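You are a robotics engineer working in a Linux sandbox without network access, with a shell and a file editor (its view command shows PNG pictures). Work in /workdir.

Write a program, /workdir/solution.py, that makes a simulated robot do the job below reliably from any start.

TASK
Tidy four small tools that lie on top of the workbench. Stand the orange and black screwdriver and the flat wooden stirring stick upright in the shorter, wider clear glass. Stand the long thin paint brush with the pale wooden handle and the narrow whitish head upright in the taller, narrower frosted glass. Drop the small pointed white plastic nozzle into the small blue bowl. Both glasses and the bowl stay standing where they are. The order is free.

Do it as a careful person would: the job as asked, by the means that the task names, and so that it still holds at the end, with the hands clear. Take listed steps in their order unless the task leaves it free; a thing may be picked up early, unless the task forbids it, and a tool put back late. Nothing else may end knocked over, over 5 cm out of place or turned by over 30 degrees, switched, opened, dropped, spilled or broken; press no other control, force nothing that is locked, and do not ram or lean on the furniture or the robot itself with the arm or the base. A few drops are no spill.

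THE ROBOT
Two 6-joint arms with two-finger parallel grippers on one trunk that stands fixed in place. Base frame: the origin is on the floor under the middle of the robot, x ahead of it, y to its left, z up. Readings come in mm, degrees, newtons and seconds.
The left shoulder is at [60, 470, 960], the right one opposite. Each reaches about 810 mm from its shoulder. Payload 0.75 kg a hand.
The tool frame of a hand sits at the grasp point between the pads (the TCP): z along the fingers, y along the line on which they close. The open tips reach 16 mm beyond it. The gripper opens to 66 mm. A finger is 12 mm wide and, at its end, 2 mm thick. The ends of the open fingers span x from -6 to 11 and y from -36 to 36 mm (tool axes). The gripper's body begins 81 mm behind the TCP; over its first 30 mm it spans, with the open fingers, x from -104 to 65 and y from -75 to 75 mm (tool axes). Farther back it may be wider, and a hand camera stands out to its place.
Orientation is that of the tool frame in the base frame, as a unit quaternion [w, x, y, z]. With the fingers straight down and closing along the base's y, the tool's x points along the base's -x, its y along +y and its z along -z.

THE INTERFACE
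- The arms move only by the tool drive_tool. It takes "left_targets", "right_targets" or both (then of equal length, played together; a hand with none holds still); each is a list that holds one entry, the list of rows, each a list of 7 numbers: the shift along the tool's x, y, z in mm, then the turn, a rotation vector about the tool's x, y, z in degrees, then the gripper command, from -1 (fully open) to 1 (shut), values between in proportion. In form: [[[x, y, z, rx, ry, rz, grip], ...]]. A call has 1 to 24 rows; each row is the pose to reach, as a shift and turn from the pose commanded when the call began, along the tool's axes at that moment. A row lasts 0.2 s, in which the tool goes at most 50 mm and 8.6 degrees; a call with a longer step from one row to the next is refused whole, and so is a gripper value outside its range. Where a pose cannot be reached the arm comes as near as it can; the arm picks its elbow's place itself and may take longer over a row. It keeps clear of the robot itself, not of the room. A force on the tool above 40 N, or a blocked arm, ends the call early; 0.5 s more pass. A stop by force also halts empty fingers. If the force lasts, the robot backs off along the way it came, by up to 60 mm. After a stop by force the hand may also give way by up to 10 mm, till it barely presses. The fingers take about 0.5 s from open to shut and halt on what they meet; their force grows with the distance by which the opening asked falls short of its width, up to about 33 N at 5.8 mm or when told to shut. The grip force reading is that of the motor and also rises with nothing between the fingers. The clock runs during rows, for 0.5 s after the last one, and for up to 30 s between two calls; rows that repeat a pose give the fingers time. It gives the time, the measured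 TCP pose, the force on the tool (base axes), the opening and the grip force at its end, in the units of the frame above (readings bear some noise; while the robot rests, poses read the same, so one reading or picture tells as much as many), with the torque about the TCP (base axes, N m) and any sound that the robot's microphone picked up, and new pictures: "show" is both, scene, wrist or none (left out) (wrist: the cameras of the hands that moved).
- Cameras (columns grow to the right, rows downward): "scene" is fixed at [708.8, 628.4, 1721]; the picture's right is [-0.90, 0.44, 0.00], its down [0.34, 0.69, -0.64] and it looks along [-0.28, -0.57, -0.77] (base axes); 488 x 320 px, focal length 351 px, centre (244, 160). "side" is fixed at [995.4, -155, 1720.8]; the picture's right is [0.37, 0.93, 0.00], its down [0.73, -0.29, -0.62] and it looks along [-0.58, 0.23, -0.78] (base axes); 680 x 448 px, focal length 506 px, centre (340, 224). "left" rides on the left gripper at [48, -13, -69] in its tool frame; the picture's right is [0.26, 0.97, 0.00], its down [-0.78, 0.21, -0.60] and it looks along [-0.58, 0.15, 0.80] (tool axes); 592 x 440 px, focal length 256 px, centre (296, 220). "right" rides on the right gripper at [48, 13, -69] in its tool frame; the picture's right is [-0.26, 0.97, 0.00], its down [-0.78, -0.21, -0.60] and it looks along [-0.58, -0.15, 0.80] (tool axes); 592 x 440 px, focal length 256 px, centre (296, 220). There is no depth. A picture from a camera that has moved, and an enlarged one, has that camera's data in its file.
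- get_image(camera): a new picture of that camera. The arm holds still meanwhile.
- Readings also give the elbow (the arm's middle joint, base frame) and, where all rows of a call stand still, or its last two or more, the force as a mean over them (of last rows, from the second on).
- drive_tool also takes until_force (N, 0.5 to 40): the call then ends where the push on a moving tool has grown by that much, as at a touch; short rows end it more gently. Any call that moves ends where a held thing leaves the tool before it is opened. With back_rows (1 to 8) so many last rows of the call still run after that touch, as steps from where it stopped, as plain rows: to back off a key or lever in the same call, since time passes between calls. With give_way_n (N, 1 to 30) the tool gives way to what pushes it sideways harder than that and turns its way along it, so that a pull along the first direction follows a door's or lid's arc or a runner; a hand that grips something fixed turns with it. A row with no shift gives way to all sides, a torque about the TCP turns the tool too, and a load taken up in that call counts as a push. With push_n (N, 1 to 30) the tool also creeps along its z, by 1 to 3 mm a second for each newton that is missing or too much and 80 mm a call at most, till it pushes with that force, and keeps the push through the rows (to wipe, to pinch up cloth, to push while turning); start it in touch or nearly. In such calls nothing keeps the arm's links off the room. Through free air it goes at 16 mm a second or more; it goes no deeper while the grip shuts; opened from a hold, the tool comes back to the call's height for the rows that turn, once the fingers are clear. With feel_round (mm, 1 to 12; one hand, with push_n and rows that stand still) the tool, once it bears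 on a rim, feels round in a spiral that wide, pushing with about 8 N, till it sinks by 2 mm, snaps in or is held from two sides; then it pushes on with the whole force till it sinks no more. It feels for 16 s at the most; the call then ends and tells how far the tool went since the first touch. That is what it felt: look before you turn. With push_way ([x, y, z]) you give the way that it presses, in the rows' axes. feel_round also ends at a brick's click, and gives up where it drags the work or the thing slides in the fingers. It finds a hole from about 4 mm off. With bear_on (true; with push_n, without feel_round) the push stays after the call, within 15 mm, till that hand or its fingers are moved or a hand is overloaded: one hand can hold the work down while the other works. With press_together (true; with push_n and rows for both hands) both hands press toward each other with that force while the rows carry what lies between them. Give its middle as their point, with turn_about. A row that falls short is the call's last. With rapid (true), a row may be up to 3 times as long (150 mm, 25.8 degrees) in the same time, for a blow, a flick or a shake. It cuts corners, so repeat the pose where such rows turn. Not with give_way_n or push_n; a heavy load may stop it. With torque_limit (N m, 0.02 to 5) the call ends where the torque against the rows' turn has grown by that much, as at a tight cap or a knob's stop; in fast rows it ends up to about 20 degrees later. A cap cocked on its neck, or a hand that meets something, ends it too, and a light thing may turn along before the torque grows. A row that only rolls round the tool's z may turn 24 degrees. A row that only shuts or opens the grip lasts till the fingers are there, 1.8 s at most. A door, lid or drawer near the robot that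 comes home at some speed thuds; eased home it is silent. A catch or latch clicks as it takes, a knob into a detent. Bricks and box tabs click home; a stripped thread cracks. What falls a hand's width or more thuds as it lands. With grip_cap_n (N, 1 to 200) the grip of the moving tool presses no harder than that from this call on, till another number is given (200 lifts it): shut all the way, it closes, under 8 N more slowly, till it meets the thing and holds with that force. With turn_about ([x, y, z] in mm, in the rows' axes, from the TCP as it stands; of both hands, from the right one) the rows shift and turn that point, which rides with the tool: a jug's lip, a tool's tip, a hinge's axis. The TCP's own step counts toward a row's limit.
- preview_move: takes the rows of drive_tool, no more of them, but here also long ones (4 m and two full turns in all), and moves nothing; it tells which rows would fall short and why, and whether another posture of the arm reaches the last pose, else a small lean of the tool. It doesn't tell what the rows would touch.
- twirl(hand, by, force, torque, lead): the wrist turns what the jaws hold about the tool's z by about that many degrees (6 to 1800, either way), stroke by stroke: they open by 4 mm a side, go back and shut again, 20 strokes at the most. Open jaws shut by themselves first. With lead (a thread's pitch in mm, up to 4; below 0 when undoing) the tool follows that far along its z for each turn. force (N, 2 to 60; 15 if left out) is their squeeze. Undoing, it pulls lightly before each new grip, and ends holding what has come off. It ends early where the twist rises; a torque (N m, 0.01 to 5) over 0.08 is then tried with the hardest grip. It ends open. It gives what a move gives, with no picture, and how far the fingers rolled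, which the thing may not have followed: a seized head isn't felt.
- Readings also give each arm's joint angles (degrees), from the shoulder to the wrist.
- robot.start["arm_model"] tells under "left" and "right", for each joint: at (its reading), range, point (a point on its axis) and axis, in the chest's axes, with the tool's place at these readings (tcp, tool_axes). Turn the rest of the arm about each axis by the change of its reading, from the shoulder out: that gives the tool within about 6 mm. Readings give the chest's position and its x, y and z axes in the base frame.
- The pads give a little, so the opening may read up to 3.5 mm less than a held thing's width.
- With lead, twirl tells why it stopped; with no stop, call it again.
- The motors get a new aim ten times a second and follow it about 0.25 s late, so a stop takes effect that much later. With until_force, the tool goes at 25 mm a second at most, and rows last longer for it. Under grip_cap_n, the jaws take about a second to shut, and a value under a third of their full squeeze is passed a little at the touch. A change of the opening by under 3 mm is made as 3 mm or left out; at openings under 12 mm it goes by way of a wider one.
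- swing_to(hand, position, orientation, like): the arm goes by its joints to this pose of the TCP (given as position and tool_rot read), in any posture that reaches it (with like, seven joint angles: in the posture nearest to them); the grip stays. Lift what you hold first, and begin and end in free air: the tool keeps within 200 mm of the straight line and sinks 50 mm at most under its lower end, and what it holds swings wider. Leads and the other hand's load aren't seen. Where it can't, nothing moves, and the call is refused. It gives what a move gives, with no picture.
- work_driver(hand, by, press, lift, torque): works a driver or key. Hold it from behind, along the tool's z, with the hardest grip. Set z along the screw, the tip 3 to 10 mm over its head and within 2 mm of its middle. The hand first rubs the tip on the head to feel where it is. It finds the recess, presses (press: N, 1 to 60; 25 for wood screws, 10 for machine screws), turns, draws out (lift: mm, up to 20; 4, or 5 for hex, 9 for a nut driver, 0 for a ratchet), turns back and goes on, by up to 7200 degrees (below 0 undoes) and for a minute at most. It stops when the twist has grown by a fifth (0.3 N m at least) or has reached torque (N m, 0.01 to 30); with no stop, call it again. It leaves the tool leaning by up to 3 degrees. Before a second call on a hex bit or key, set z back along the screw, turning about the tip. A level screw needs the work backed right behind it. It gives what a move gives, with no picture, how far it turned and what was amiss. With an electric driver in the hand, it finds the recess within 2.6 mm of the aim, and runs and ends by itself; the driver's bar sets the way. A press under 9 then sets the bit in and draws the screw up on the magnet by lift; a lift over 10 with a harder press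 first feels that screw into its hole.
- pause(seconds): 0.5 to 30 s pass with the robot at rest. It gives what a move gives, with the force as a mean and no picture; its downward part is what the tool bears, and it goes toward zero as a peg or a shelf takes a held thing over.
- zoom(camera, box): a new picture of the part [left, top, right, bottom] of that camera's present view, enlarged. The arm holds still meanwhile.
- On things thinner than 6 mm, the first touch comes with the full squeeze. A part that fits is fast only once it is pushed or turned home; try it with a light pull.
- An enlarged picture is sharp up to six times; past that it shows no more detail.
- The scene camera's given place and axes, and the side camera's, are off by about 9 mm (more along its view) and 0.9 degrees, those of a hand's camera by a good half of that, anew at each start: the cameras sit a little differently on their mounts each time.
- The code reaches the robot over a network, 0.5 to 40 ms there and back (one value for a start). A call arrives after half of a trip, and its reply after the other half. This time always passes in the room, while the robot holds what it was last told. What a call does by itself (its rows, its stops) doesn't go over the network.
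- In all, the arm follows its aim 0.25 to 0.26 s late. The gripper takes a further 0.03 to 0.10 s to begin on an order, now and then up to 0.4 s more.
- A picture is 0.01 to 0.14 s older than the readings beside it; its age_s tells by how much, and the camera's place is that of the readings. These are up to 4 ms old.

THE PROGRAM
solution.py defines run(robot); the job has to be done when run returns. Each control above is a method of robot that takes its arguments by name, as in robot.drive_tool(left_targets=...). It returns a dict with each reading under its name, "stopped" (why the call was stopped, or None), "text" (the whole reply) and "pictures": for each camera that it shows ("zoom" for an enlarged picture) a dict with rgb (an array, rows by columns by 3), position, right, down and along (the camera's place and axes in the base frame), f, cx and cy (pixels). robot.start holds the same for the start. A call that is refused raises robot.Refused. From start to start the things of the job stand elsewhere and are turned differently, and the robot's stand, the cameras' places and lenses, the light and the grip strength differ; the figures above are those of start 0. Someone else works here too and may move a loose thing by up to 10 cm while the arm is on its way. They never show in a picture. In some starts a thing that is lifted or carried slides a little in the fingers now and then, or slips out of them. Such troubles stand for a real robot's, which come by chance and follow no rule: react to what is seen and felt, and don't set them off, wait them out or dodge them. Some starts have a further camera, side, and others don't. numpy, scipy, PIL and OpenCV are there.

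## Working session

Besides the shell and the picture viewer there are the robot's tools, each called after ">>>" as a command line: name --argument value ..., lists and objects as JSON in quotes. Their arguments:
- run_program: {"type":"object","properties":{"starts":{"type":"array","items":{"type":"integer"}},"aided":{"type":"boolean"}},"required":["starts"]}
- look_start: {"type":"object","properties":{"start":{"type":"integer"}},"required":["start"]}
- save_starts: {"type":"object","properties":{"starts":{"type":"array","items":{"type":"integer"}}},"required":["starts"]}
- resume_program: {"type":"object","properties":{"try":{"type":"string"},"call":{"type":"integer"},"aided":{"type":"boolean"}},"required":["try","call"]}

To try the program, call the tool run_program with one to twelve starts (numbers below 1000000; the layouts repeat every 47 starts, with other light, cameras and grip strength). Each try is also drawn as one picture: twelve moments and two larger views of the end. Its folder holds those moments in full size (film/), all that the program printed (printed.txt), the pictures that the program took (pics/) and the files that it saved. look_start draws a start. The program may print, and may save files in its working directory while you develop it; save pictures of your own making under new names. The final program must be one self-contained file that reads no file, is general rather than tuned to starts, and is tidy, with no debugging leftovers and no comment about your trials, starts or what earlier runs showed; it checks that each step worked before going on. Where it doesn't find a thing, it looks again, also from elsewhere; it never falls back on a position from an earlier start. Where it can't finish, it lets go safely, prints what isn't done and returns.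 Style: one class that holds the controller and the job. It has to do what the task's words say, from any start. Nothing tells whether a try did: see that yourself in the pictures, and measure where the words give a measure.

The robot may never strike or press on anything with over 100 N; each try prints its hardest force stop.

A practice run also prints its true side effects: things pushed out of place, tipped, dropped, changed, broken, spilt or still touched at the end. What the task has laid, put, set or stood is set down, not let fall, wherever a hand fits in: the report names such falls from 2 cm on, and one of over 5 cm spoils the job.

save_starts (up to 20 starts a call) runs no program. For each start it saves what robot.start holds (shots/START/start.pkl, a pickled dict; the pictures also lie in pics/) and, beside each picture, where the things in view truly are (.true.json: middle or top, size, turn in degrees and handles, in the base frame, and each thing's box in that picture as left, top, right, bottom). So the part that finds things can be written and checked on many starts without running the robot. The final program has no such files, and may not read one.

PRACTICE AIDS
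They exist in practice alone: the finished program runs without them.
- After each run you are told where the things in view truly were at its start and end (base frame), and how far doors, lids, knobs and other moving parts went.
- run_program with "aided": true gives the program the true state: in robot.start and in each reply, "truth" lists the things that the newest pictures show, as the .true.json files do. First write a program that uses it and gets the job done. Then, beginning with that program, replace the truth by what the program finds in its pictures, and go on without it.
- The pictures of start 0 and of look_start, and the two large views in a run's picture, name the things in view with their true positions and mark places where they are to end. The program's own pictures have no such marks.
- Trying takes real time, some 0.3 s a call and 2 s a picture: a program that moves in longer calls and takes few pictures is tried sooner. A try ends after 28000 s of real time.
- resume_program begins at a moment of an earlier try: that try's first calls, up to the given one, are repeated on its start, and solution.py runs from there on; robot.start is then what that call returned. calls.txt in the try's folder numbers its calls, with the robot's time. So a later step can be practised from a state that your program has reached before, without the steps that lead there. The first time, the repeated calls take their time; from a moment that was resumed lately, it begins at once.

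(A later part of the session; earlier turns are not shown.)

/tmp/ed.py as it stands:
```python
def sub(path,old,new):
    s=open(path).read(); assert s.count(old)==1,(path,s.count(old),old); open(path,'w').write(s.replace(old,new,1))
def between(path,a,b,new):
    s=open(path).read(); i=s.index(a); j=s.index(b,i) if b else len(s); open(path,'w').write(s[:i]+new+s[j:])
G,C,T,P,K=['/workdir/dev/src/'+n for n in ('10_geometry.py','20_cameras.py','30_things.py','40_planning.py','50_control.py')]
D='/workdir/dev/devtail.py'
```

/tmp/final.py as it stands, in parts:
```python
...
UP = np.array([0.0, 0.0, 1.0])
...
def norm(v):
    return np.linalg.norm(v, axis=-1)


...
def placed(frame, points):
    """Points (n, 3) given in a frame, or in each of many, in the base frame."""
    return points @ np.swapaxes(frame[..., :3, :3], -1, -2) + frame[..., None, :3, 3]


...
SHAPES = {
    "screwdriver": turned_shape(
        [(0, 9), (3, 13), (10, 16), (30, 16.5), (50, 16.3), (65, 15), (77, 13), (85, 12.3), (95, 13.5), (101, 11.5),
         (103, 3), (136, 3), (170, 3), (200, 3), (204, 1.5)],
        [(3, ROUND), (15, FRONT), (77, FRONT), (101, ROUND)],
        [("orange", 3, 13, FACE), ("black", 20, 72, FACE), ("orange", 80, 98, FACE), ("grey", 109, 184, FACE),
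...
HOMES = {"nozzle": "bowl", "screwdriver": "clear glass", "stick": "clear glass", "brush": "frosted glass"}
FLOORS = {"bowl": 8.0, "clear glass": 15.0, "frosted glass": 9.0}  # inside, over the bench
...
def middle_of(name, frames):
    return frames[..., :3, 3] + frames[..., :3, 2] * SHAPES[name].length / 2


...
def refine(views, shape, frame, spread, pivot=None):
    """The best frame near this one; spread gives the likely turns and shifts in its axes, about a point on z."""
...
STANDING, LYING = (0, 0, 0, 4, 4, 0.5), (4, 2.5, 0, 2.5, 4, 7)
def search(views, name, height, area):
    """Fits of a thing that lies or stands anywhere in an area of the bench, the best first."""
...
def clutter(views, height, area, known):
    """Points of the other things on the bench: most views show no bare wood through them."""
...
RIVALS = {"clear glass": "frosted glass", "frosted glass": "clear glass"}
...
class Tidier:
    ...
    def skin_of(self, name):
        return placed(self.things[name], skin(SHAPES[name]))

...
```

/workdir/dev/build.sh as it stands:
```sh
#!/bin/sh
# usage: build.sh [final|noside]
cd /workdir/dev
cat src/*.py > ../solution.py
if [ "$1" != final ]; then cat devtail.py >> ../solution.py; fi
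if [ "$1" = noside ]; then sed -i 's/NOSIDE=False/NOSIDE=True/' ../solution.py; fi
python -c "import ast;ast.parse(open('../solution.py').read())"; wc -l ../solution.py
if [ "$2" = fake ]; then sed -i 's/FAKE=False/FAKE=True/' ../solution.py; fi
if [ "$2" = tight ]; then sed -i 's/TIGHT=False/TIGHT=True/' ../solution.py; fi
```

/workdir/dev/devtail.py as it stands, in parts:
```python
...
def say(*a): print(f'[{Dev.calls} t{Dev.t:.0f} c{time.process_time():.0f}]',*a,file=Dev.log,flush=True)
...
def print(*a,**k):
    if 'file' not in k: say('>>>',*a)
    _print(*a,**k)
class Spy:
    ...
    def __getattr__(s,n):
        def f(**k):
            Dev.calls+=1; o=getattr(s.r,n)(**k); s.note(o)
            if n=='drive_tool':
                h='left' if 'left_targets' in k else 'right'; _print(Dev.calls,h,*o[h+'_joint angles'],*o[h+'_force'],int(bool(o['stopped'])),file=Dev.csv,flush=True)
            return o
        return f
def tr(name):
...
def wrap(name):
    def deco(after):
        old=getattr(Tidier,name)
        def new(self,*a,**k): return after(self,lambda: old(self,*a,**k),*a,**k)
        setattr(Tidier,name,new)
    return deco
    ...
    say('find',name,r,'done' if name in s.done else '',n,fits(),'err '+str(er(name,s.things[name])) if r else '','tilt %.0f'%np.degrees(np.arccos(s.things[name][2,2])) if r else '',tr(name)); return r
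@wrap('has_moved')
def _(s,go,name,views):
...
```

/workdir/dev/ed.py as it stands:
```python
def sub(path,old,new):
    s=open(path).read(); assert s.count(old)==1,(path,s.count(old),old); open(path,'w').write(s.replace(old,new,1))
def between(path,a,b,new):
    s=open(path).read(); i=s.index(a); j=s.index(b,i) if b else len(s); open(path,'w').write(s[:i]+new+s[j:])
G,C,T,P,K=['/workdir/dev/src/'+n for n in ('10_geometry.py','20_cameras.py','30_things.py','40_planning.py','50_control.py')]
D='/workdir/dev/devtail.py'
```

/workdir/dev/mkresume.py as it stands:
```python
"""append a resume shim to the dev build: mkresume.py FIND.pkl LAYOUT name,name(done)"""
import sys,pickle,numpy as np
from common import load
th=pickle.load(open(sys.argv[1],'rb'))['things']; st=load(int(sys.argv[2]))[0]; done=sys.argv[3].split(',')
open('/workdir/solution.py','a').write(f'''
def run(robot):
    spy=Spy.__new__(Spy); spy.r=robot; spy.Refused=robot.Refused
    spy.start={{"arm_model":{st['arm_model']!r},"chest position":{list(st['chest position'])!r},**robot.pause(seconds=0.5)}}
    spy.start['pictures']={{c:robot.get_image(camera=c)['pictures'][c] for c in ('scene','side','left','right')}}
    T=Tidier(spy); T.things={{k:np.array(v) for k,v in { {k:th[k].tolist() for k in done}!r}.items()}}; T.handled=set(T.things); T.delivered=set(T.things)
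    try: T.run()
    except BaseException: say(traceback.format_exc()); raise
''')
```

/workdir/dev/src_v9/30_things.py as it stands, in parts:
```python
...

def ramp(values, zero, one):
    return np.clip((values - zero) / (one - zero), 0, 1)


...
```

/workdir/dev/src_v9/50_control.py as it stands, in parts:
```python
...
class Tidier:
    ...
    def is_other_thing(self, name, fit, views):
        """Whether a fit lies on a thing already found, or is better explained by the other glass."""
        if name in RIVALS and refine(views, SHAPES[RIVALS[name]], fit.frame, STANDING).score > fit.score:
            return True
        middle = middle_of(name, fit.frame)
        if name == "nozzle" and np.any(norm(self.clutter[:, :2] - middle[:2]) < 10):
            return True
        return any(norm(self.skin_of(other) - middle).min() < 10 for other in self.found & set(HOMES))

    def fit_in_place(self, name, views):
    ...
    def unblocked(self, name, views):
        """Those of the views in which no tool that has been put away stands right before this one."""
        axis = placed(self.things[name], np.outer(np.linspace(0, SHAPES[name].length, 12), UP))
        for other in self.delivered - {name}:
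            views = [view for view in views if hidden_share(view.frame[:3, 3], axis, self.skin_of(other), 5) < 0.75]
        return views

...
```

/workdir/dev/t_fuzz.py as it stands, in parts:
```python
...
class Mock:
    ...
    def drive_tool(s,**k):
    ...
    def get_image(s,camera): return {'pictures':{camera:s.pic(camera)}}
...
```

View /workdir/runs/034_start43/film.png

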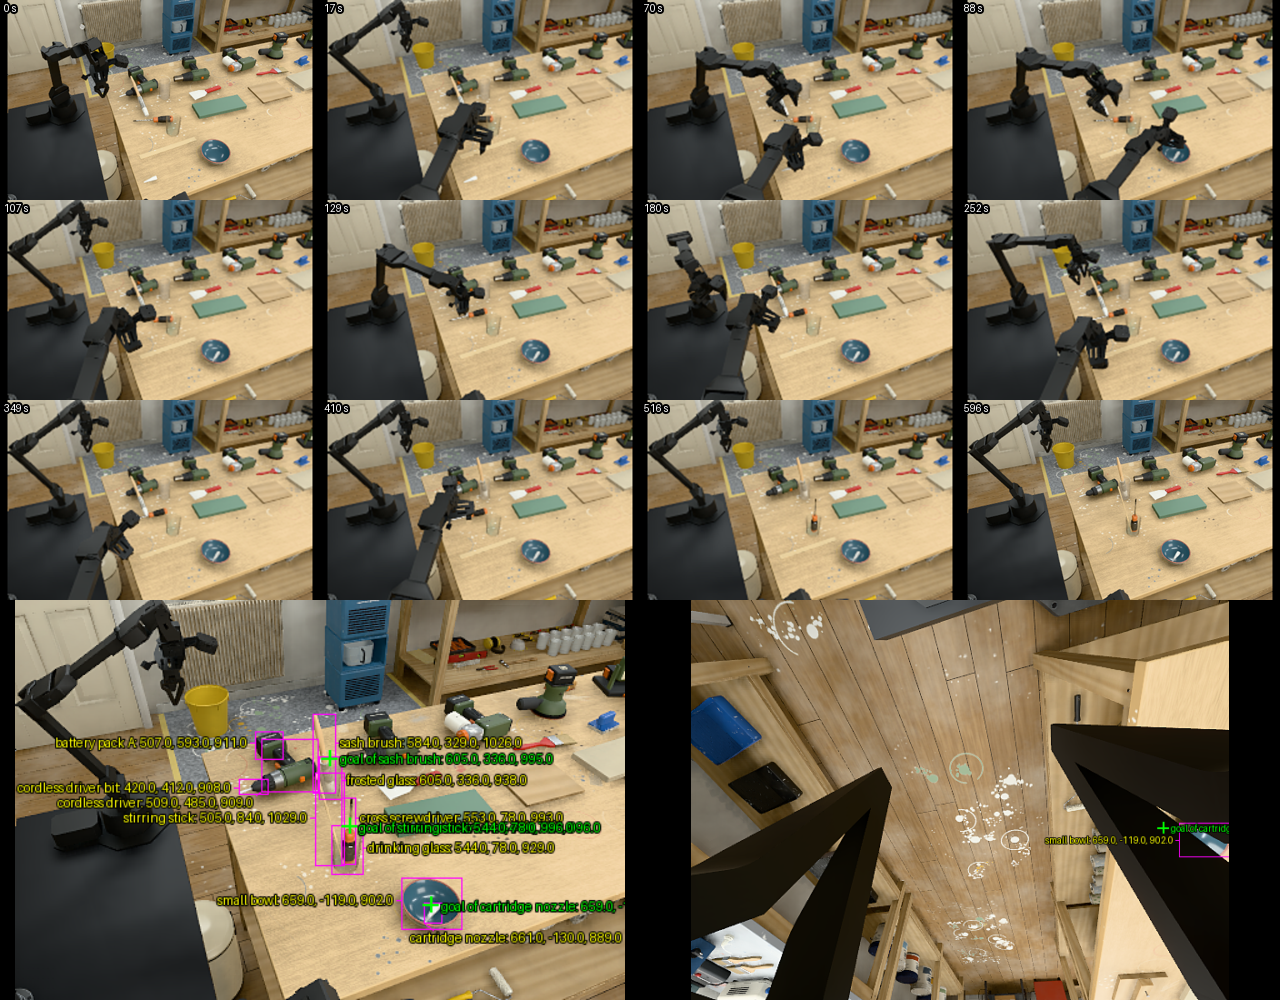

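View /workdir/runs/034_start38/film.png

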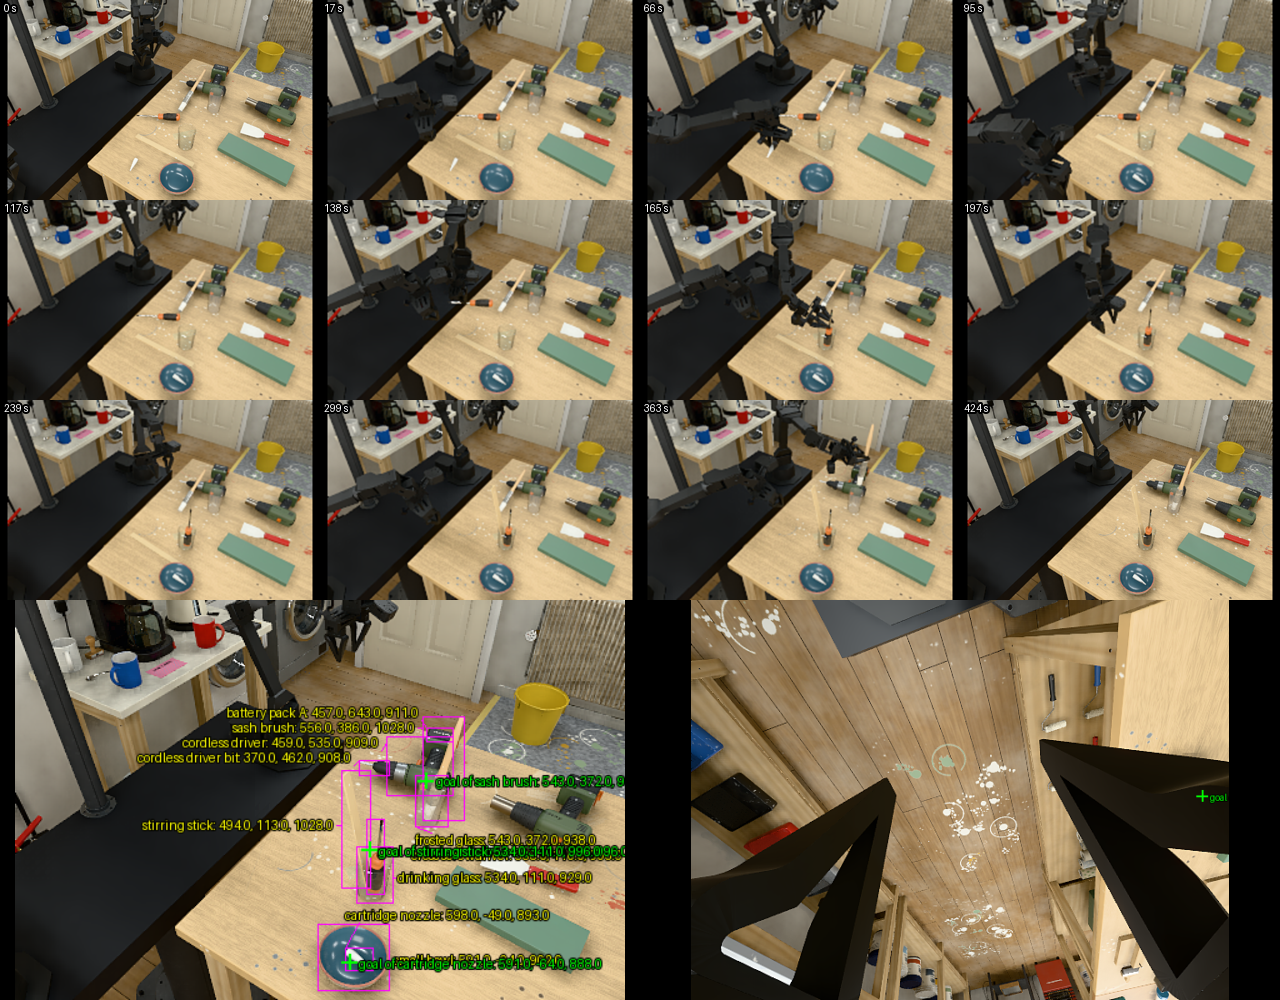

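View /workdir/runs/034_start37/film.png

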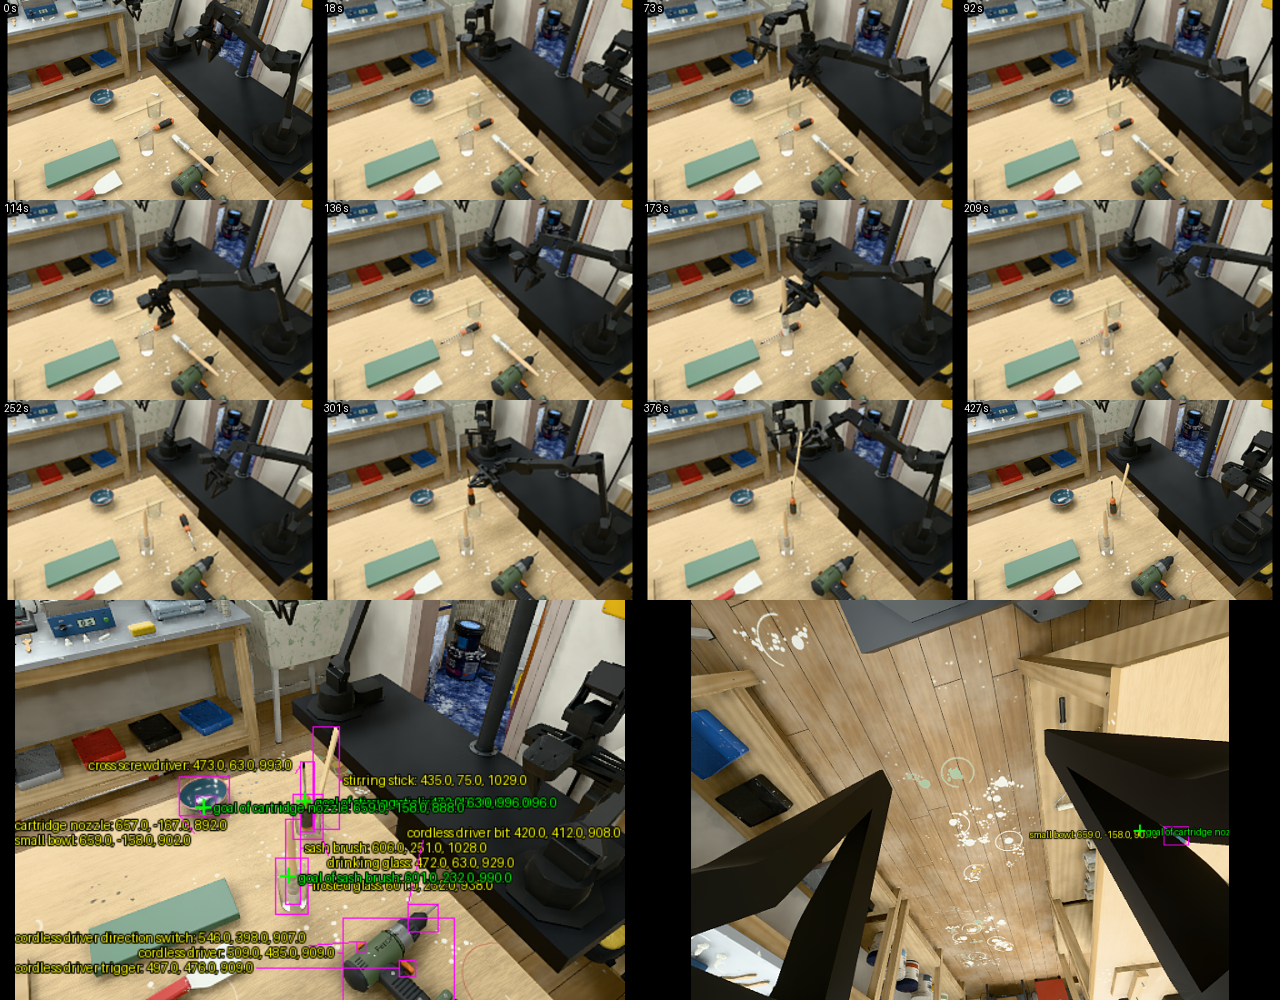

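```bash
cd /workdir; ls runs/034_start43 runs/034_start43/film; ls runs/034_start43/pics | grep -c png; ls runs/034_start43/pics | grep png | tr '\n' ' ' | cut -c1-3000
```

```text
runs/034_start43:
calls.txt
film
film.png
pics
printed.txt
solution.py

runs/034_start43/film:
00_0s.png
01_17s.png
02_70s.png
03_88s.png
04_107s.png
05_129s.png
06_180s.png
07_252s.png
08_349s.png
09_410s.png
10_516s.png
11_596s.png
264
000_left.png 000_right.png 000_scene.png 000_side.png 003_zoom.png 004_zoom.png 005_zoom.png 006_zoom.png 007_zoom.png 008_zoom.png 009_zoom.png 010_zoom.png 011_zoom.png 012_zoom.png 015_left.png 017_left.png 019_left.png 023_right.png 025_right.png 028_right.png 036_right.png 037_zoom.png 038_zoom.png 042_right.png 043_zoom.png 044_zoom.png 050_right.png 051_zoom.png 052_zoom.png 055_zoom.png 056_zoom.png 057_left.png 058_zoom.png 065_zoom.png 066_zoom.png 067_left.png 068_zoom.png 074_zoom.png 075_zoom.png 076_left.png 077_zoom.png 087_zoom.png 088_zoom.png 089_zoom.png 090_zoom.png 091_zoom.png 092_zoom.png 093_zoom.png 094_zoom.png 095_zoom.png 096_zoom.png 099_left.png 101_right.png 109_left.png 110_zoom.png 111_zoom.png 112_zoom.png 115_left.png 116_zoom.png 117_zoom.png 131_zoom.png 132_zoom.png 133_zoom.png 134_zoom.png 135_zoom.png 136_zoom.png 137_zoom.png 138_zoom.png 139_zoom.png 140_zoom.png 142_left.png 144_right.png 147_left.png 149_right.png 152_left.png 154_right.png 157_left.png 159_right.png 162_left.png 164_right.png 167_left.png 169_right.png 172_left.png 174_right.png 177_left.png 179_right.png 182_left.png 184_right.png 191_left.png 192_zoom.png 193_zoom.png 195_left.png 196_zoom.png 197_zoom.png 203_left.png 204_zoom.png 205_zoom.png 207_zoom.png 208_zoom.png 209_right.png 210_zoom.png 214_left.png 215_zoom.png 216_zoom.png 217_zoom.png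 218_right.png 219_zoom.png 220_zoom.png 225_left.png 226_zoom.png 227_zoom.png 228_zoom.png 229_right.png 230_zoom.png 231_zoom.png 235_left.png 236_zoom.png 237_zoom.png 238_zoom.png 239_right.png 240_zoom.png 241_zoom.png 246_left.png 247_zoom.png 248_zoom.png 249_zoom.png 250_right.png 251_zoom.png 252_zoom.png 255_left.png 256_zoom.png 257_zoom.png 258_right.png 259_zoom.png 260_zoom.png 269_zoom.png 270_zoom.png 271_zoom.png 272_zoom.png 273_zoom.png 274_zoom.png 275_zoom.png 276_zoom.png 277_zoom.png 278_zoom.png 280_left.png 282_right.png 289_left.png 290_zoom.png 291_zoom.png 293_left.png 294_zoom.png 295_zoom.png 301_left.png 302_zoom.png 303_zoom.png 305_zoom.png 306_zoom.png 307_right.png 308_zoom.png 314_left.png 315_zoom.png 316_zoom.png 317_zoom.png 318_right.png 319_zoom.png 320_zoom.png 325_left.png 326_zoom.png 327_zoom.png 328_zoom.png 329_right.png 330_zoom.png 331_zoom.png 334_left.png 335_zoom.png 336_zoom.png 337_right.png 338_zoom.png 339_zoom.png 343_left.png 344_zoom.png 345_zoom.png 346_right.png 347_zoom.png 352_left.png 353_zoom.png 354_zoom.png 355_right.png 356_zoom.png 360_left.png 361_zoom.png 362_zoom.png 363_right.png 364_zoom.png 373_zoom.png 374_zoom.png 375_zoom.png 376_zoom.png 377_zoom.png 378_zoom.png 379_zoom.png 380_zoom.png 381_zoom.png 382_zoom.png 384_left.png 386_right.png 393_left.png 394_zoom.png 395_zoom.png 398_left.png 399_zoom.png 400_zoom.png 406_left.png 407_zoom.png 408_zoom.png 410_zoom.png 411_zoom.png 412_right.png 413_zoom.png 419_left.png 420_zoom.png 421_zoom.png 422_zoom.png 423_right.png 424_zoom.png 425_zoom.png 428_left.png 4
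```

```bash
cd /workdir; python - <<'E'
import cv2,glob,numpy as np
d='runs/034_start43/pics/'
ims=[cv2.resize(cv2.imread(d+n),(592,440)) for n in ('115_left.png','142_left.png','147_left.png','149_right.png')]
cv2.imwrite('dev/a.png',np.vstack([np.hstack(ims[:2]),np.hstack(ims[2:])]))
ims=[]
for s in (36,39,40,41,42,44,45,46):
    im=cv2.imread(sorted(glob.glob(f'runs/034_start{s}/film/*.png'))[-1]); im=cv2.resize(im,(488,320),interpolation=cv2.INTER_AREA)
    cv2.putText(im,str(s),(8,28),0,1,(0,255,255),2); ims.append(im)
ims.append(np.zeros_like(ims[0]))
cv2.imwrite('dev/b.png',np.vstack([np.hstack(ims[i:i+3]) for i in (0,3,6)]))
E
sed -n 118,131p runs/034_start43/calls.txt | cut -c1-150
```

```text
118 136.9 s zoom
119 136.9 s zoom
120 136.9 s zoom
121 137.0 s zoom
122 137.0 s zoom
123 137.0 s zoom
124 139.1 s drive_tool
125 139.1 s get_image
126 142.6 s drive_tool
127 142.7 s get_image
128 151.7 s drive_tool
129 151.7 s get_image
130 153.6 s drive_tool
131 153.6 s get_image
```

View /workdir/dev/a.png

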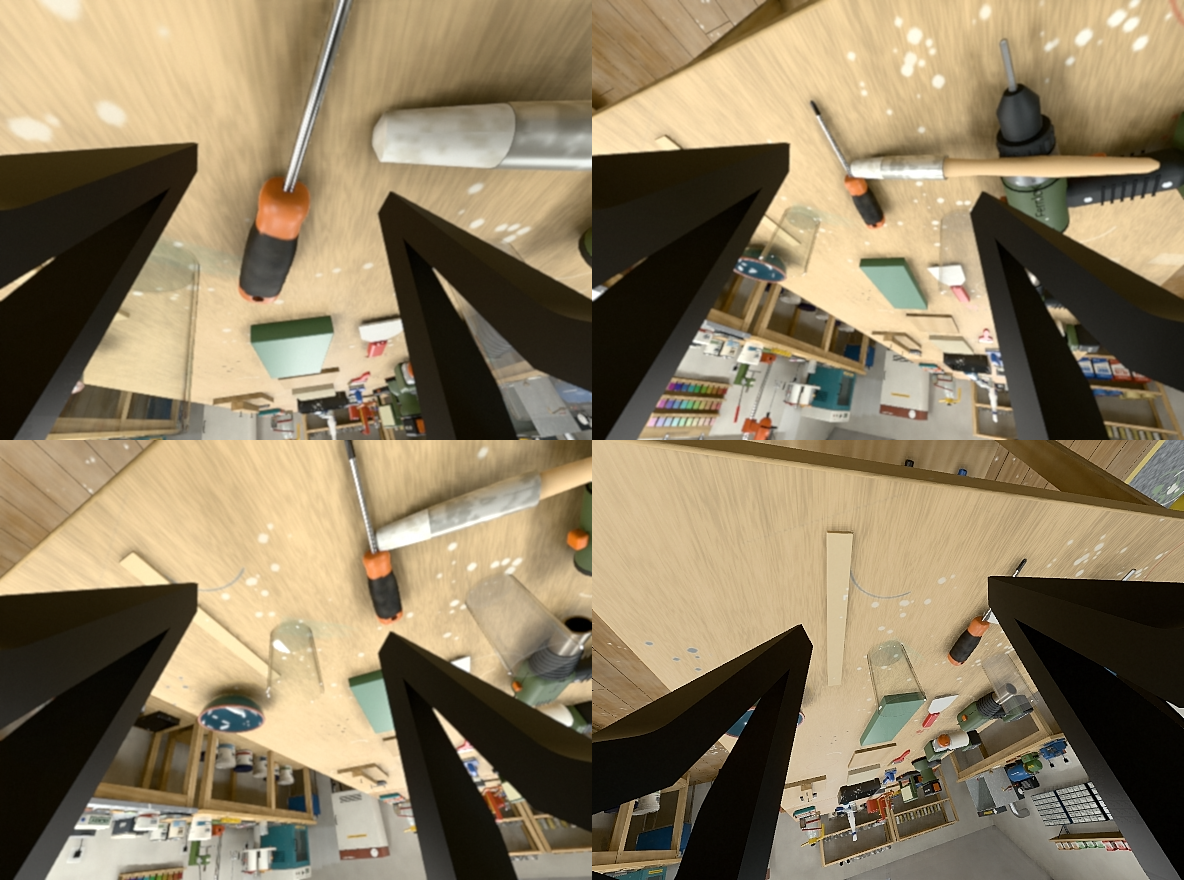

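View /workdir/dev/b.png

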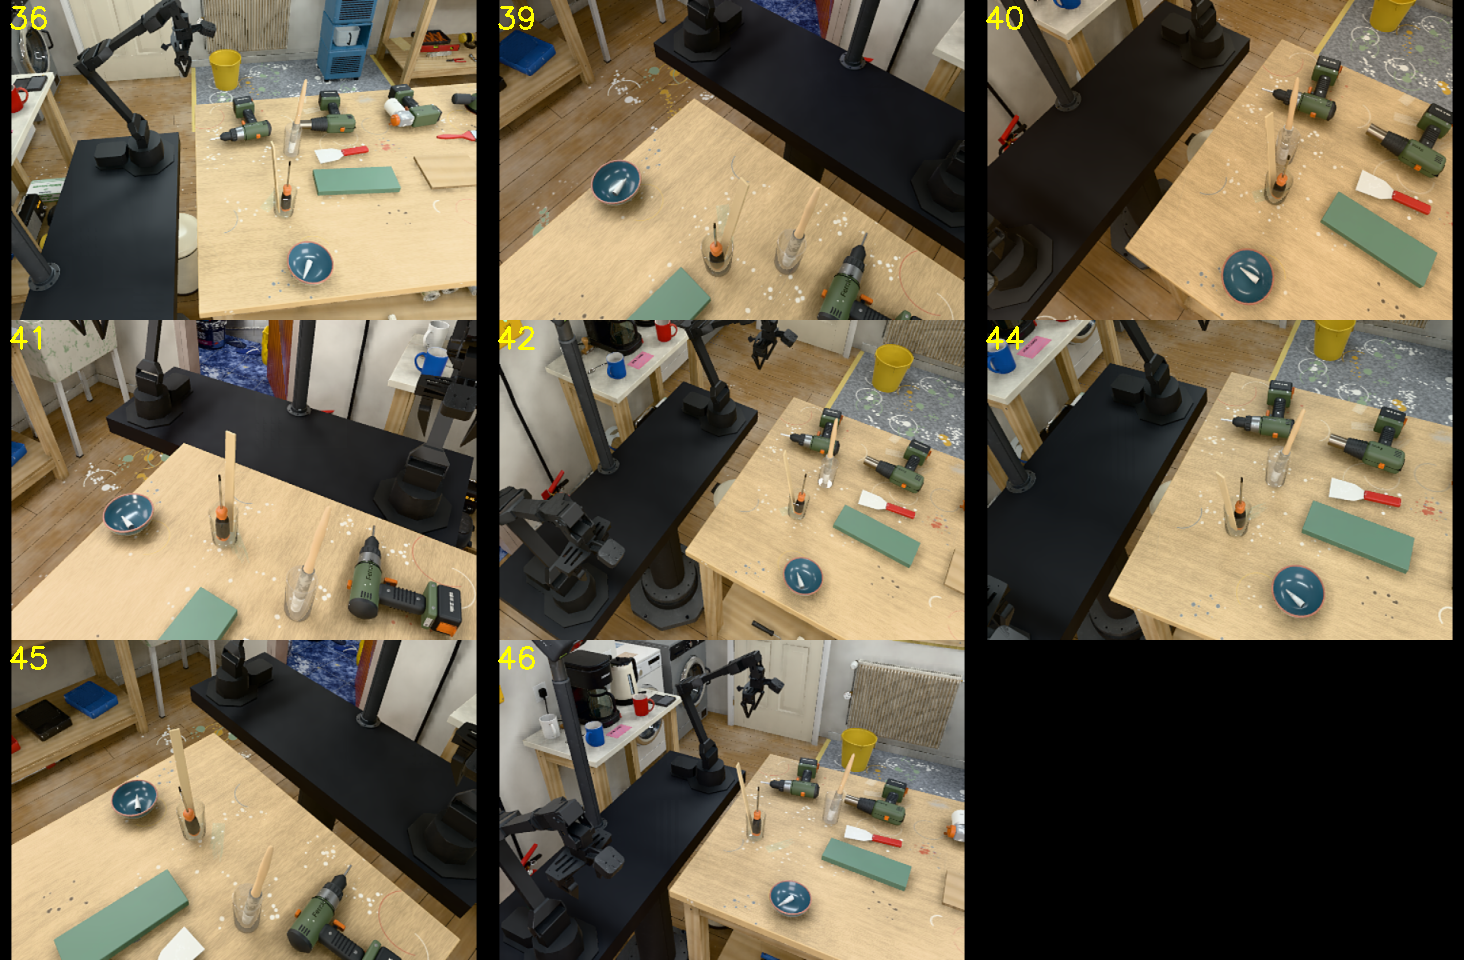

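```bash
cd /workdir/dev; sed -n 96,112p ../runs/034_start43/calls.txt | tr '\n' ';'; echo
cat > e3.py <<'E'
from ed import *
sub(T,'''def ramp(values''','''def axis_of(name, frame):
    """Thirteen points along a thing, from end to end."""
    return placed(frame, np.outer(np.linspace(0, SHAPES[name].length, 13), UP))


def ramp(values''')
sub(K,'''        """Whether a fit lies on a thing already found, or is better explained by the other glass."""
        if name in RIVALS and refine(views, SHAPES[RIVALS[name]], fit.frame, STANDING).score > fit.score:
            return True
        middle = middle_of(name, fit.frame)
        if name == "nozzle" and np.any(norm(self.clutter[:, :2] - middle[:2]) < 10):
            return True
        return any(norm(self.skin_of(other) - middle).min() < 10 for other in self.found & set(HOMES))
''','''        """Whether a fit lies along a thing already found, or is better explained by the other glass."""
        if name in FLOORS:
            return name in RIVALS and refine(views, SHAPES[RIVALS[name]], fit.frame, STANDING).score > fit.score
        if name == "nozzle" and np.any(norm(self.clutter[:, :2] - middle_of(name, fit.frame)[:2]) < 10):
            return True
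        axis = axis_of(name, fit.frame)
        touches = [cKDTree(self.skin_of(other)).query(axis)[0] < 10 for other in self.found & set(HOMES)]
        return any(touch[len(axis) // 2] and touch.mean() > 0.35 for touch in touches)
''')
sub(K,'''        axis = placed(self.things[name], np.outer(np.linspace(0, SHAPES[name].length, 12), UP))
''','''        axis = axis_of(name, self.things[name])
''')
sub(D,'''@wrap('has_moved')''','''@wrap('is_other_thing')
def _(s,go,name,fit,views):
    r=go(); say('  other',name,r,{o:round(float(norm(s.skin_of(o)-middle_of(name,fit.frame)).min()),1) for o in s.found&set(HOMES)}); return r
@wrap('has_moved')''')
E
python e3.py; awk 'length>120{print FILENAME": "FNR}' src/*.py; sh build.sh side
python - <<'E'
import pickle,numpy as np
a=np.radians(-145); z=np.array([np.cos(a),np.sin(a),0]); x=np.array([0,0,1.]); F=np.eye(4); F[:3,:3]=np.column_stack([x,np.cross(z,x),z]); F[:3,3]=np.array([661,-130,892])-28*z
pickle.dump({'things':{'nozzle':F}},open('/tmp/f43.pkl','wb'))
E
cat common.py | head -20; ls ../shots | tr '\n' ' '
```

```text
96 117.0 s zoom;97 117.0 s zoom;98 117.0 s zoom;99 119.5 s drive_tool;100 120.2 s drive_tool;101 120.2 s get_image;102 120.5 s zoom;103 120.6 s zoom;104 122.1 s drive_tool;105 123.8 s drive_tool;106 124.6 s drive_tool;107 125.3 s drive_tool;108 126.7 s drive_tool;109 129.1 s drive_tool;110 130.4 s drive_tool;111 132.4 s drive_tool;112 135.4 s drive_tool;
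1877 ../solution.py
import pickle, json, glob, os, numpy as np, cv2
def load(n):
    s=pickle.load(open(f'/workdir/shots/{n}/start.pkl','rb'))
    tr={}
    for f in glob.glob(f'/workdir/shots/{n}/pics/*.true.json'):
        for t in json.load(open(f))['things']: tr[t['name']]=t
    return s,tr
def sheet(ims,cols,path,scale=1):
    h=max(i.shape[0] for i in ims); w=max(i.shape[1] for i in ims)
    rows=(len(ims)+cols-1)//cols
    S=np.zeros((rows*h,cols*w,3),np.uint8)
    for k,i in enumerate(ims):
        if i.ndim==2: i=np.dstack([i]*3)
        S[k//cols*h:k//cols*h+i.shape[0],k%cols*w:k%cols*w+i.shape[1]]=i
    if scale!=1: S=cv2.resize(S,None,fx=scale,fy=scale,interpolation=cv2.INTER_CUBIC if scale>1 else cv2.INTER_AREA)
    cv2.imwrite(path,S[...,::-1])
np.set_printoptions(precision=1,suppress=True,linewidth=220)
def src(g,*names):
    for f in sorted(glob.glob('/workdir/dev/src/*.py')):
        if not names or os.path.basename(f)[:2] in names: exec(compile(open(f).read(),f,'exec'),g)
0 1 10 11 12 13 14 15 16 17 18 19 2 20 21 22 23 24 25 26 27 28 29 3 30 31 32 33 34 35 4 5 6 7 8 9 
```

>>> save_starts --starts '[43]'

```text
shots/43: start.pkl, pics/000_scene.true.json, pics/000_right.true.json, pics/000_left.true.json, pics/000_side.true.json
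```

```bash
cd /workdir/dev; python mkresume.py /tmp/f43.pkl 43 nozzle; wc -l ../solution.py
```

```text
1885 ../solution.py
```

>>> resume_program --try "034_start43" --call 112 --aided true

```text
start 43: the program ran to its end; ended at 504 s after 431 calls; force stops 0; side effects: none; picture: runs/036_start43/film.png
truly, at the start (base frame, mm): sash brush middle [459.0, 360.0, 922.0], turned -178.0 degrees; frosted glass middle [605.0, 336.0, 938.0], turned -165.0 degrees; cross screwdriver middle [479.0, 180.0, 895.0], turned 161.0 degrees; drinking glass middle [544.0, 78.0, 929.0], turned -94.0 degrees; stirring stick middle [488.0, -4.0, 882.0], turned -178.0 degrees; cartridge nozzle middle [356.0, -128.0, 887.0], turned 178.0 degrees; small bowl middle [659.0, -119.0, 902.0], turned -67.0 degrees; cordless driver bit middle [420.0, 412.0, 908.0], turned to -0.5 degrees (shut 0.0, open 360.0)
truly, at the end (base frame, mm): sash brush middle [606.0, 356.0, 1027.0], turned 118.0 degrees; frosted glass middle [605.0, 336.0, 938.0], turned -165.0 degrees; cross screwdriver middle [549.0, 79.0, 993.0], turned -176.0 degrees; drinking glass middle [544.0, 78.0, 929.0], turned -94.0 degrees; stirring stick middle [503.0, 79.0, 1027.0], turned 179.0 degrees; cartridge nozzle middle [661.0, -130.0, 889.0], turned -145.0 degrees; small bowl middle [659.0, -119.0, 902.0], turned -67.0 degrees; cordless driver bit middle [420.0, 412.0, 908.0], turned to -0.5 degrees (shut 0.0, open 360.0); cordless driver trigger middle [497.0, 476.0, 909.0], slid to -0.0 (shut 0.0, open 8.0); cordless driver middle [509.0, 485.0, 909.0], turned -170.0 degrees; battery pack A middle [507.0, 593.0, 911.0], turned -170.0 degrees; cordless driver direction switch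 middle [546.0, 398.0, 907.0], slid to 0.0 (shut 0.0, open 14.0)
truly, parts that move: cordless driver bit turns from 0 (shut) to 360 (open) degrees: -0.5 at the start, -0.5 to -0.5 on the way, -0.5 at the end; cordless driver trigger slides from 0 (shut) to 8 (open) mm: -0 at the start, -0 to -0 on the way, -0 at the end; cordless driver direction switch slides from 0 (shut) to 14 (open) mm: 0 at the start, 0 to 0 on the way, 0 at the end; heat gun switch slides from 0 (shut) to 14 (open) mm: 0 at the start, 0 to 0 on the way, 0 at the end; battery pack A latch turns from 0 (shut) to 60 (open) degrees: 0 at the start, 0 to 0 on the way, 0 at the end
the left hand was stopped: stopped in row 6 (left hand): the held thing left the tool; the commanded pose is now the measured one
the left hand was stopped: stopped in row 9 (left hand): the held thing left the tool; the commanded pose is now the measured one
the nozzle is in the bowl
the screwdriver is in the clear glass
the stick is in the clear glass
the brush is in the frosted glass
```

```bash
cd /workdir; grep -E "other|find screw|plan|PICK|>>>|grip .* 0 ->" runs/036_start43/dev.log | cut -c1-190; ls runs | tail -4
```

```text
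[25 t154 c8]   other bowl False {}
[25 t154 c11]   other frosted glass False {}
[25 t154 c15]   other clear glass False {}
[25 t154 c19]   other brush False {}
[25 t154 c21]   other screwdriver False {'brush': 3.7}
[25 t154 c21] find screwdriver True   q0.73/s5.4 q0.73/s5.4 q0.73/s5.4 q0.73/s5.4 err [-4. -0.  4.] tilt 93 true [467.0, 217.0, 888.0] tilt 157 z [856.0, 920.0]
[25 t154 c23]   other stick False {'screwdriver': 203.6, 'brush': 225.4}
[25 t154 c24] plan screwdriver ('left', np.float64(1.6), 'at', array([  8.9,   0. , 136.2]), 'z', [-0.94, -0.0, -0.34], 'x', [-0.3, 0.0, 0.9], False, array([0., 0., 0.]))
[25 t154 c24] PICK screwdriver
[40 t189 c26]   grip left 0 -> 5.0 33.1 tcp [430.  218.8 899.1]
[41 t191 c26] >>> the left hand was stopped: stopped in row 6 (left hand): the held thing left the tool; the commanded pose is now the measured one
[59 t205 c29]   other brush False {}
[59 t205 c30]   other screwdriver False {'brush': 3.5}
[59 t205 c30] find screwdriver True   q0.70/s3.5 q0.71/s3.5 q0.29/s3.2 q0.54/s3.5 err [-4. -1.  4.] tilt 93 true [458.0, 218.0, 888.0] tilt 173 z [860.0, 915.0]
[61 t214 c32] plan screwdriver ('left', np.float64(1.4), 'at', array([  8.7,   0. , 136.2]), 'z', [-0.94, -0.0, -0.34], 'x', [-0.3, 0.0, 0.9], False, array([0., 0., 0.]))
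[61 t214 c32] PICK screwdriver
[75 t228 c33]   grip left 0 -> 4.9 32.9 tcp [420.2 221.3 898. ]
[76 t231 c33] >>> the left hand was stopped: stopped in row 9 (left hand): the held thing left the tool; the commanded pose is now the measured one
[94 t244 c35]   other screwdriver False {'brush': 57.1}
[94 t244 c35] find screwdriver True   q0.74/s3.4 q0.75/s3.4 q0.74/s3.4 q0.74/s3.4 err [-3. -2. -3.] tilt 93 true [400.0, 189.0, 895.0] tilt 22 z [874.0, 916.0]
[96 t252 c36] plan screwdriver ('left', np.float64(0.9), 'at', array([  8. ,   0. , 134.4]), 'z', [-0.98, -0.0, -0.17], 'x', [-0.2, 0.0, 1.0], False, array([0., 0., 0.]))
[96 t252 c36] plan stick ('left', np.float64(1.0), 'at', array([ 14.9,   0. , 183.6]), 'z', [-0.87, -0.0, -0.5], 'x', [-0.5, 0.0, 0.9], False, array([0., 0., 0.]))
[96 t252 c37] plan brush ('left', np.float64(0.5), 'at', array([  0.,   0., 142.]), 'z', [-0.94, -0.0, -0.34], 'x', [-0.3, 0.0, 0.9], False, array([0., 0., 0.]))
[96 t252 c37] PICK brush
[109 t266 c39]   grip left 0 -> 14.7 32.8 tcp [454.4 357.9 920.5]
[202 t322 c51]   other screwdriver False {'brush': 237.3}
[202 t322 c51] find screwdriver True   q0.73/s3.0 q0.73/s3.0 q0.74/s3.0 q0.74/s2.9 err [-3. -2. -3.] tilt 93 true [400.0, 189.0, 895.0] tilt 22 z [874.0, 916.0]
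[204 t332 c52] plan screwdriver ('left', np.float64(1.1), 'at', array([  8.5,   0. , 136.1]), 'z', [-0.94, -0.0, -0.34], 'x', [-0.3, 0.0, 0.9], False, array([0., 0., 0.]))
[204 t332 c52] plan stick ('left', np.float64(1.0), 'at', array([ 14.9,   0. , 183.6]), 'z', [-0.87, -0.0, -0.5], 'x', [-0.5, 0.0, 0.9], False, array([0., 0., 0.]))
[204 t332 c52] PICK screwdriver
[217 t345 c54]   grip left 0 -> 4.9 33.2 tcp [366.7 199.3 898. ]
[317 t411 c65] find screwdriver True done 36 q0.65/s3.0 err [ 0. -1.  2.] tilt 0 true [548.0, 79.0, 993.0] tilt 93 z [891.0, 1096.0]
[319 t417 c66] plan stick ('left', np.float64(1.1), 'at', array([ 14.8,   0. , 183.6]), 'z', [-0.87, -0.0, -0.5], 'x', [-0.5, 0.0, 0.9], False, array([0., 0., 0.]))
[319 t417 c66] PICK stick
[335 t433 c67]   grip left 0 -> 22.7 32.7 tcp [444.6  -7.2 898.2]
[424 t496 c78] find screwdriver True done 48 q0.54/s2.8 err [ 0. -0.  2.] tilt 0 true [549.0, 79.0, 993.0] tilt 93 z [891.0, 1096.0]
[426 t504 c80] >>> the nozzle is in the bowl
[426 t504 c80] >>> the screwdriver is in the clear glass
[426 t504 c80] >>> the stick is in the clear glass
[426 t504 c80] >>> the brush is in the frosted glass
034_start44
034_start45
034_start46
036_start43
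```

```bash
cd /workdir/dev; python - <<'E'
from ed import *
sub(D,'''            return o
        return f''','''                if o['stopped']: say('STOP',h,'width',o[h+'_gripper_width'],'finger',o[h+'_finger_force'],'pos',o[h+'_position'],'F',o[h+'_force'],'sound',o.get('sound'))
            return o
        return f''')
E
sh build.sh side; python mkresume.py /tmp/f43.pkl 43 nozzle; grep -h -B3 -A1 "was stopped" ../runs/036_start43/dev.log | cut -c1-170; echo; echo "grips of the screwdriver / slips, all logged runs:"; python - <<'E'
import glob,re,collections
n=collections.Counter(); s=collections.Counter(); per=collections.Counter()
for f in sorted(glob.glob('/workdir/runs/*/dev.log')):
    r=int(f.split('runs/')[1][:3])
    if r<12 or r in (23,24,26,27,28,29,30,36): continue
    name=None
    for l in open(f):
        m=re.search(r'PICK (\w+)',l)
        if m: name=m[1]
        if re.search(r'grip \w+ 0 ->',l): n[name]+=1
        if 'left the tool' in l or 'slipped' in l: s[name]+=1; per[f.split('/')[-2]]+=1
print(dict(n),dict(s)); print(dict(per))
E
```

```text
1878 ../solution.py
[38 t186 c26]   grip left 28 -> 28.0 0.1 tcp [415.  217.7 930.8]
[39 t188 c26]   settle left 0 [ 1.2 -0.2  0.6] [ 1.2 -0.2  0.6] 0.5 F [ 0.8 -1.6  6.8] trim [-0.8  0.5 -0.6  1.  -0.1 -0.7]
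[40 t189 c26]   grip left 0 -> 5.0 33.1 tcp [430.  218.8 899.1]
[41 t191 c26] >>> the left hand was stopped: stopped in row 6 (left hand): the held thing left the tool; the commanded pose is now the measured one
[42 t193 c26]   grip left 28 -> 28.0 0.2 tcp [408.9 217.8 944. ]
--
[72 t224 c33]   grip left 28 -> 28.0 0.0 tcp [403.4 221.  929.2]
[74 t227 c33]   settle left 1 [-1.5  1.6  0.9] [-0.3  0.9 -0.8] 0.2 F [-10.5   8.6   1.8] trim [0.1 0.5 0.1 0.3 0.1 0.3]
[75 t228 c33]   grip left 0 -> 4.9 32.9 tcp [420.2 221.3 898. ]
[76 t231 c33] >>> the left hand was stopped: stopped in row 9 (left hand): the held thing left the tool; the commanded pose is now the measured one
[77 t232 c33]   grip left 28 -> 28.0 0.0 tcp [383.5 221.7 976.6]

grips of the screwdriver / slips, all logged runs:
{'nozzle': 98, 'brush': 98, 'screwdriver': 108, 'stick': 106} {'screwdriver': 10, 'stick': 10, 'nozzle': 2}
{'013_start10': 2, '014_start51': 1, '014_start56': 2, '015_start19': 1, '015_start23': 2, '015_start63': 2, '016_start24': 1, '016_start33': 1, '017_start27': 1, '019_start940': 2, '019_start942': 1, '019_start951': 2, '025_start1414': 1, '025_start1427': 1, '033_start1533': 2}
```

>>> resume_program --try "034_start43" --call 112 --aided true

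```text
start 43: the program ran to its end; ended at 445 s after 330 calls; force stops 0; side effects: none; picture: runs/037_start43/film.png
truly, at the start (base frame, mm): sash brush middle [459.0, 360.0, 922.0], turned -178.0 degrees; frosted glass middle [605.0, 336.0, 938.0], turned -165.0 degrees; cross screwdriver middle [479.0, 180.0, 895.0], turned 161.0 degrees; drinking glass middle [544.0, 78.0, 929.0], turned -94.0 degrees; stirring stick middle [488.0, -4.0, 882.0], turned -178.0 degrees; cartridge nozzle middle [356.0, -128.0, 887.0], turned 178.0 degrees; small bowl middle [659.0, -119.0, 902.0], turned -67.0 degrees; cordless driver bit middle [420.0, 412.0, 908.0], turned to -0.5 degrees (shut 0.0, open 360.0)
truly, at the end (base frame, mm): sash brush middle [585.0, 340.0, 1027.0], turned 118.0 degrees; frosted glass middle [605.0, 336.0, 938.0], turned -165.0 degrees; cross screwdriver middle [544.0, 79.0, 993.0], turned -179.0 degrees; drinking glass middle [544.0, 78.0, 929.0], turned -93.0 degrees; stirring stick middle [505.0, 78.0, 1029.0], turned -179.0 degrees; cartridge nozzle middle [661.0, -130.0, 889.0], turned -145.0 degrees; small bowl middle [659.0, -119.0, 902.0], turned -67.0 degrees; cordless driver bit middle [420.0, 412.0, 908.0], turned to -0.5 degrees (shut 0.0, open 360.0); cordless driver trigger middle [497.0, 476.0, 909.0], slid to -0.0 (shut 0.0, open 8.0); cordless driver middle [509.0, 485.0, 909.0], turned -170.0 degrees; battery pack A middle [507.0, 593.0, 911.0], turned -170.0 degrees; cordless driver direction switch middle [546.0, 398.0, 907.0], slid to 0.0 (shut 0.0, open 14.0)
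truly, parts that move: cordless driver bit turns from 0 (shut) to 360 (open) degrees: -0.5 at the start, -0.5 to -0.5 on the way, -0.5 at the end; cordless driver trigger slides from 0 (shut) to 8 (open) mm: -0 at the start, -0 to -0 on the way, -0 at the end; cordless driver direction switch slides from 0 (shut) to 14 (open) mm: 0 at the start, 0 to 0 on the way, 0 at the end; heat gun switch slides from 0 (shut) to 14 (open) mm: 0 at the start, 0 to 0 on the way, 0 at the end; battery pack A latch turns from 0 (shut) to 60 (open) degrees: 0 at the start, 0 to 0 on the way, 0 at the end
the left hand was stopped: stopped in row 7 (left hand): the held thing left the tool; the commanded pose is now the measured one
the nozzle is in the bowl
the screwdriver is in the clear glass
the stick is in the clear glass
the brush is in the frosted glass
```

```bash
cd /workdir; grep -E "STOP|PICK|>>>|grip .* 0 ->|find screw" runs/037_start43/dev.log | cut -c1-190
```

```text
[25 t154 c23] find screwdriver True   q0.72/s5.4 q0.72/s5.4 q0.72/s5.4 q0.72/s5.4 err [-4. -0.  4.] tilt 93 true [467.0, 217.0, 888.0] tilt 157 z [856.0, 920.0]
[25 t154 c26] PICK screwdriver
[40 t191 c27]   grip left 0 -> 4.9 32.7 tcp [428.1 219.8 897.7]
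[41 t194 c27] STOP left width 0.0 finger 25.9 pos [403.6, 218.9, 959.0] F [0.9, 0.1, 0.0] sound None
[41 t194 c27] >>> the left hand was stopped: stopped in row 7 (left hand): the held thing left the tool; the commanded pose is now the measured one
[59 t207 c30] find screwdriver True   q0.74/s3.7 q0.74/s3.7 q0.74/s3.7 q0.28/s3.4 err [-3. -1. -3.] tilt 93 true [440.0, 178.0, 895.0] tilt 0 z [880.0, 911.0]
[61 t215 c33] PICK screwdriver
[76 t230 c34]   grip left 0 -> 4.9 33.3 tcp [404.7 186.8 898.7]
[147 t284 c42] find screwdriver True done 16 q0.62/s2.8 err [-0. -1.  2.] tilt 0 true [544.0, 79.0, 993.0] tilt 93 z [891.0, 1096.0]
[149 t291 c44] PICK stick
[163 t305 c45]   grip left 0 -> 22.7 33.0 tcp [446.   -6.8 898.7]
[235 t361 c55] find screwdriver True done 26 q0.50/s2.8 err [ 0. -1.  2.] tilt 0 true [544.0, 79.0, 993.0] tilt 93 z [891.0, 1096.0]
[237 t369 c59] PICK brush
[250 t384 c60]   grip left 0 -> 14.8 30.7 tcp [455.9 357.9 921.7]
[323 t436 c71] find screwdriver True done 38 q0.52/s2.9 err [ 0. -1.  2.] tilt 0 true [544.0, 79.0, 993.0] tilt 93 z [891.0, 1096.0]
[325 t445 c72] >>> the nozzle is in the bowl
[325 t445 c72] >>> the screwdriver is in the clear glass
[325 t445 c72] >>> the stick is in the clear glass
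[325 t445 c72] >>> the brush is in the frosted glass
```

```bash
cd /workdir; sed -n 150,155p runs/037_start43/calls.txt | tr '\n' ';'; cat > solution.py <<'E'
import numpy as np, cv2
def run(robot):
    ims=[robot.get_image(camera='left')['pictures']['left']['rgb']]
    for i in range(11):
        o=robot.drive_tool(left_targets=[[[0,0,-12,0,0,0,1]]],show='wrist')
        print(i,o['t'],o['left_position'],o['left_gripper_width'],o['left_finger_force'],o['stopped'],o.get('sound'))
        ims.append(o['pictures']['left']['rgb'])
    ims=[cv2.resize(np.uint8(i),(355,264),interpolation=cv2.INTER_AREA) for i in ims]
    cv2.imwrite('lift.png',np.vstack([np.hstack(ims[k:k+4]) for k in (0,4,8)])[...,::-1])
E
```

```text
150 185.6 s drive_tool;151 185.6 s get_image;152 185.9 s zoom;153 186.0 s zoom;154 187.5 s drive_tool;155 189.2 s drive_tool;
```

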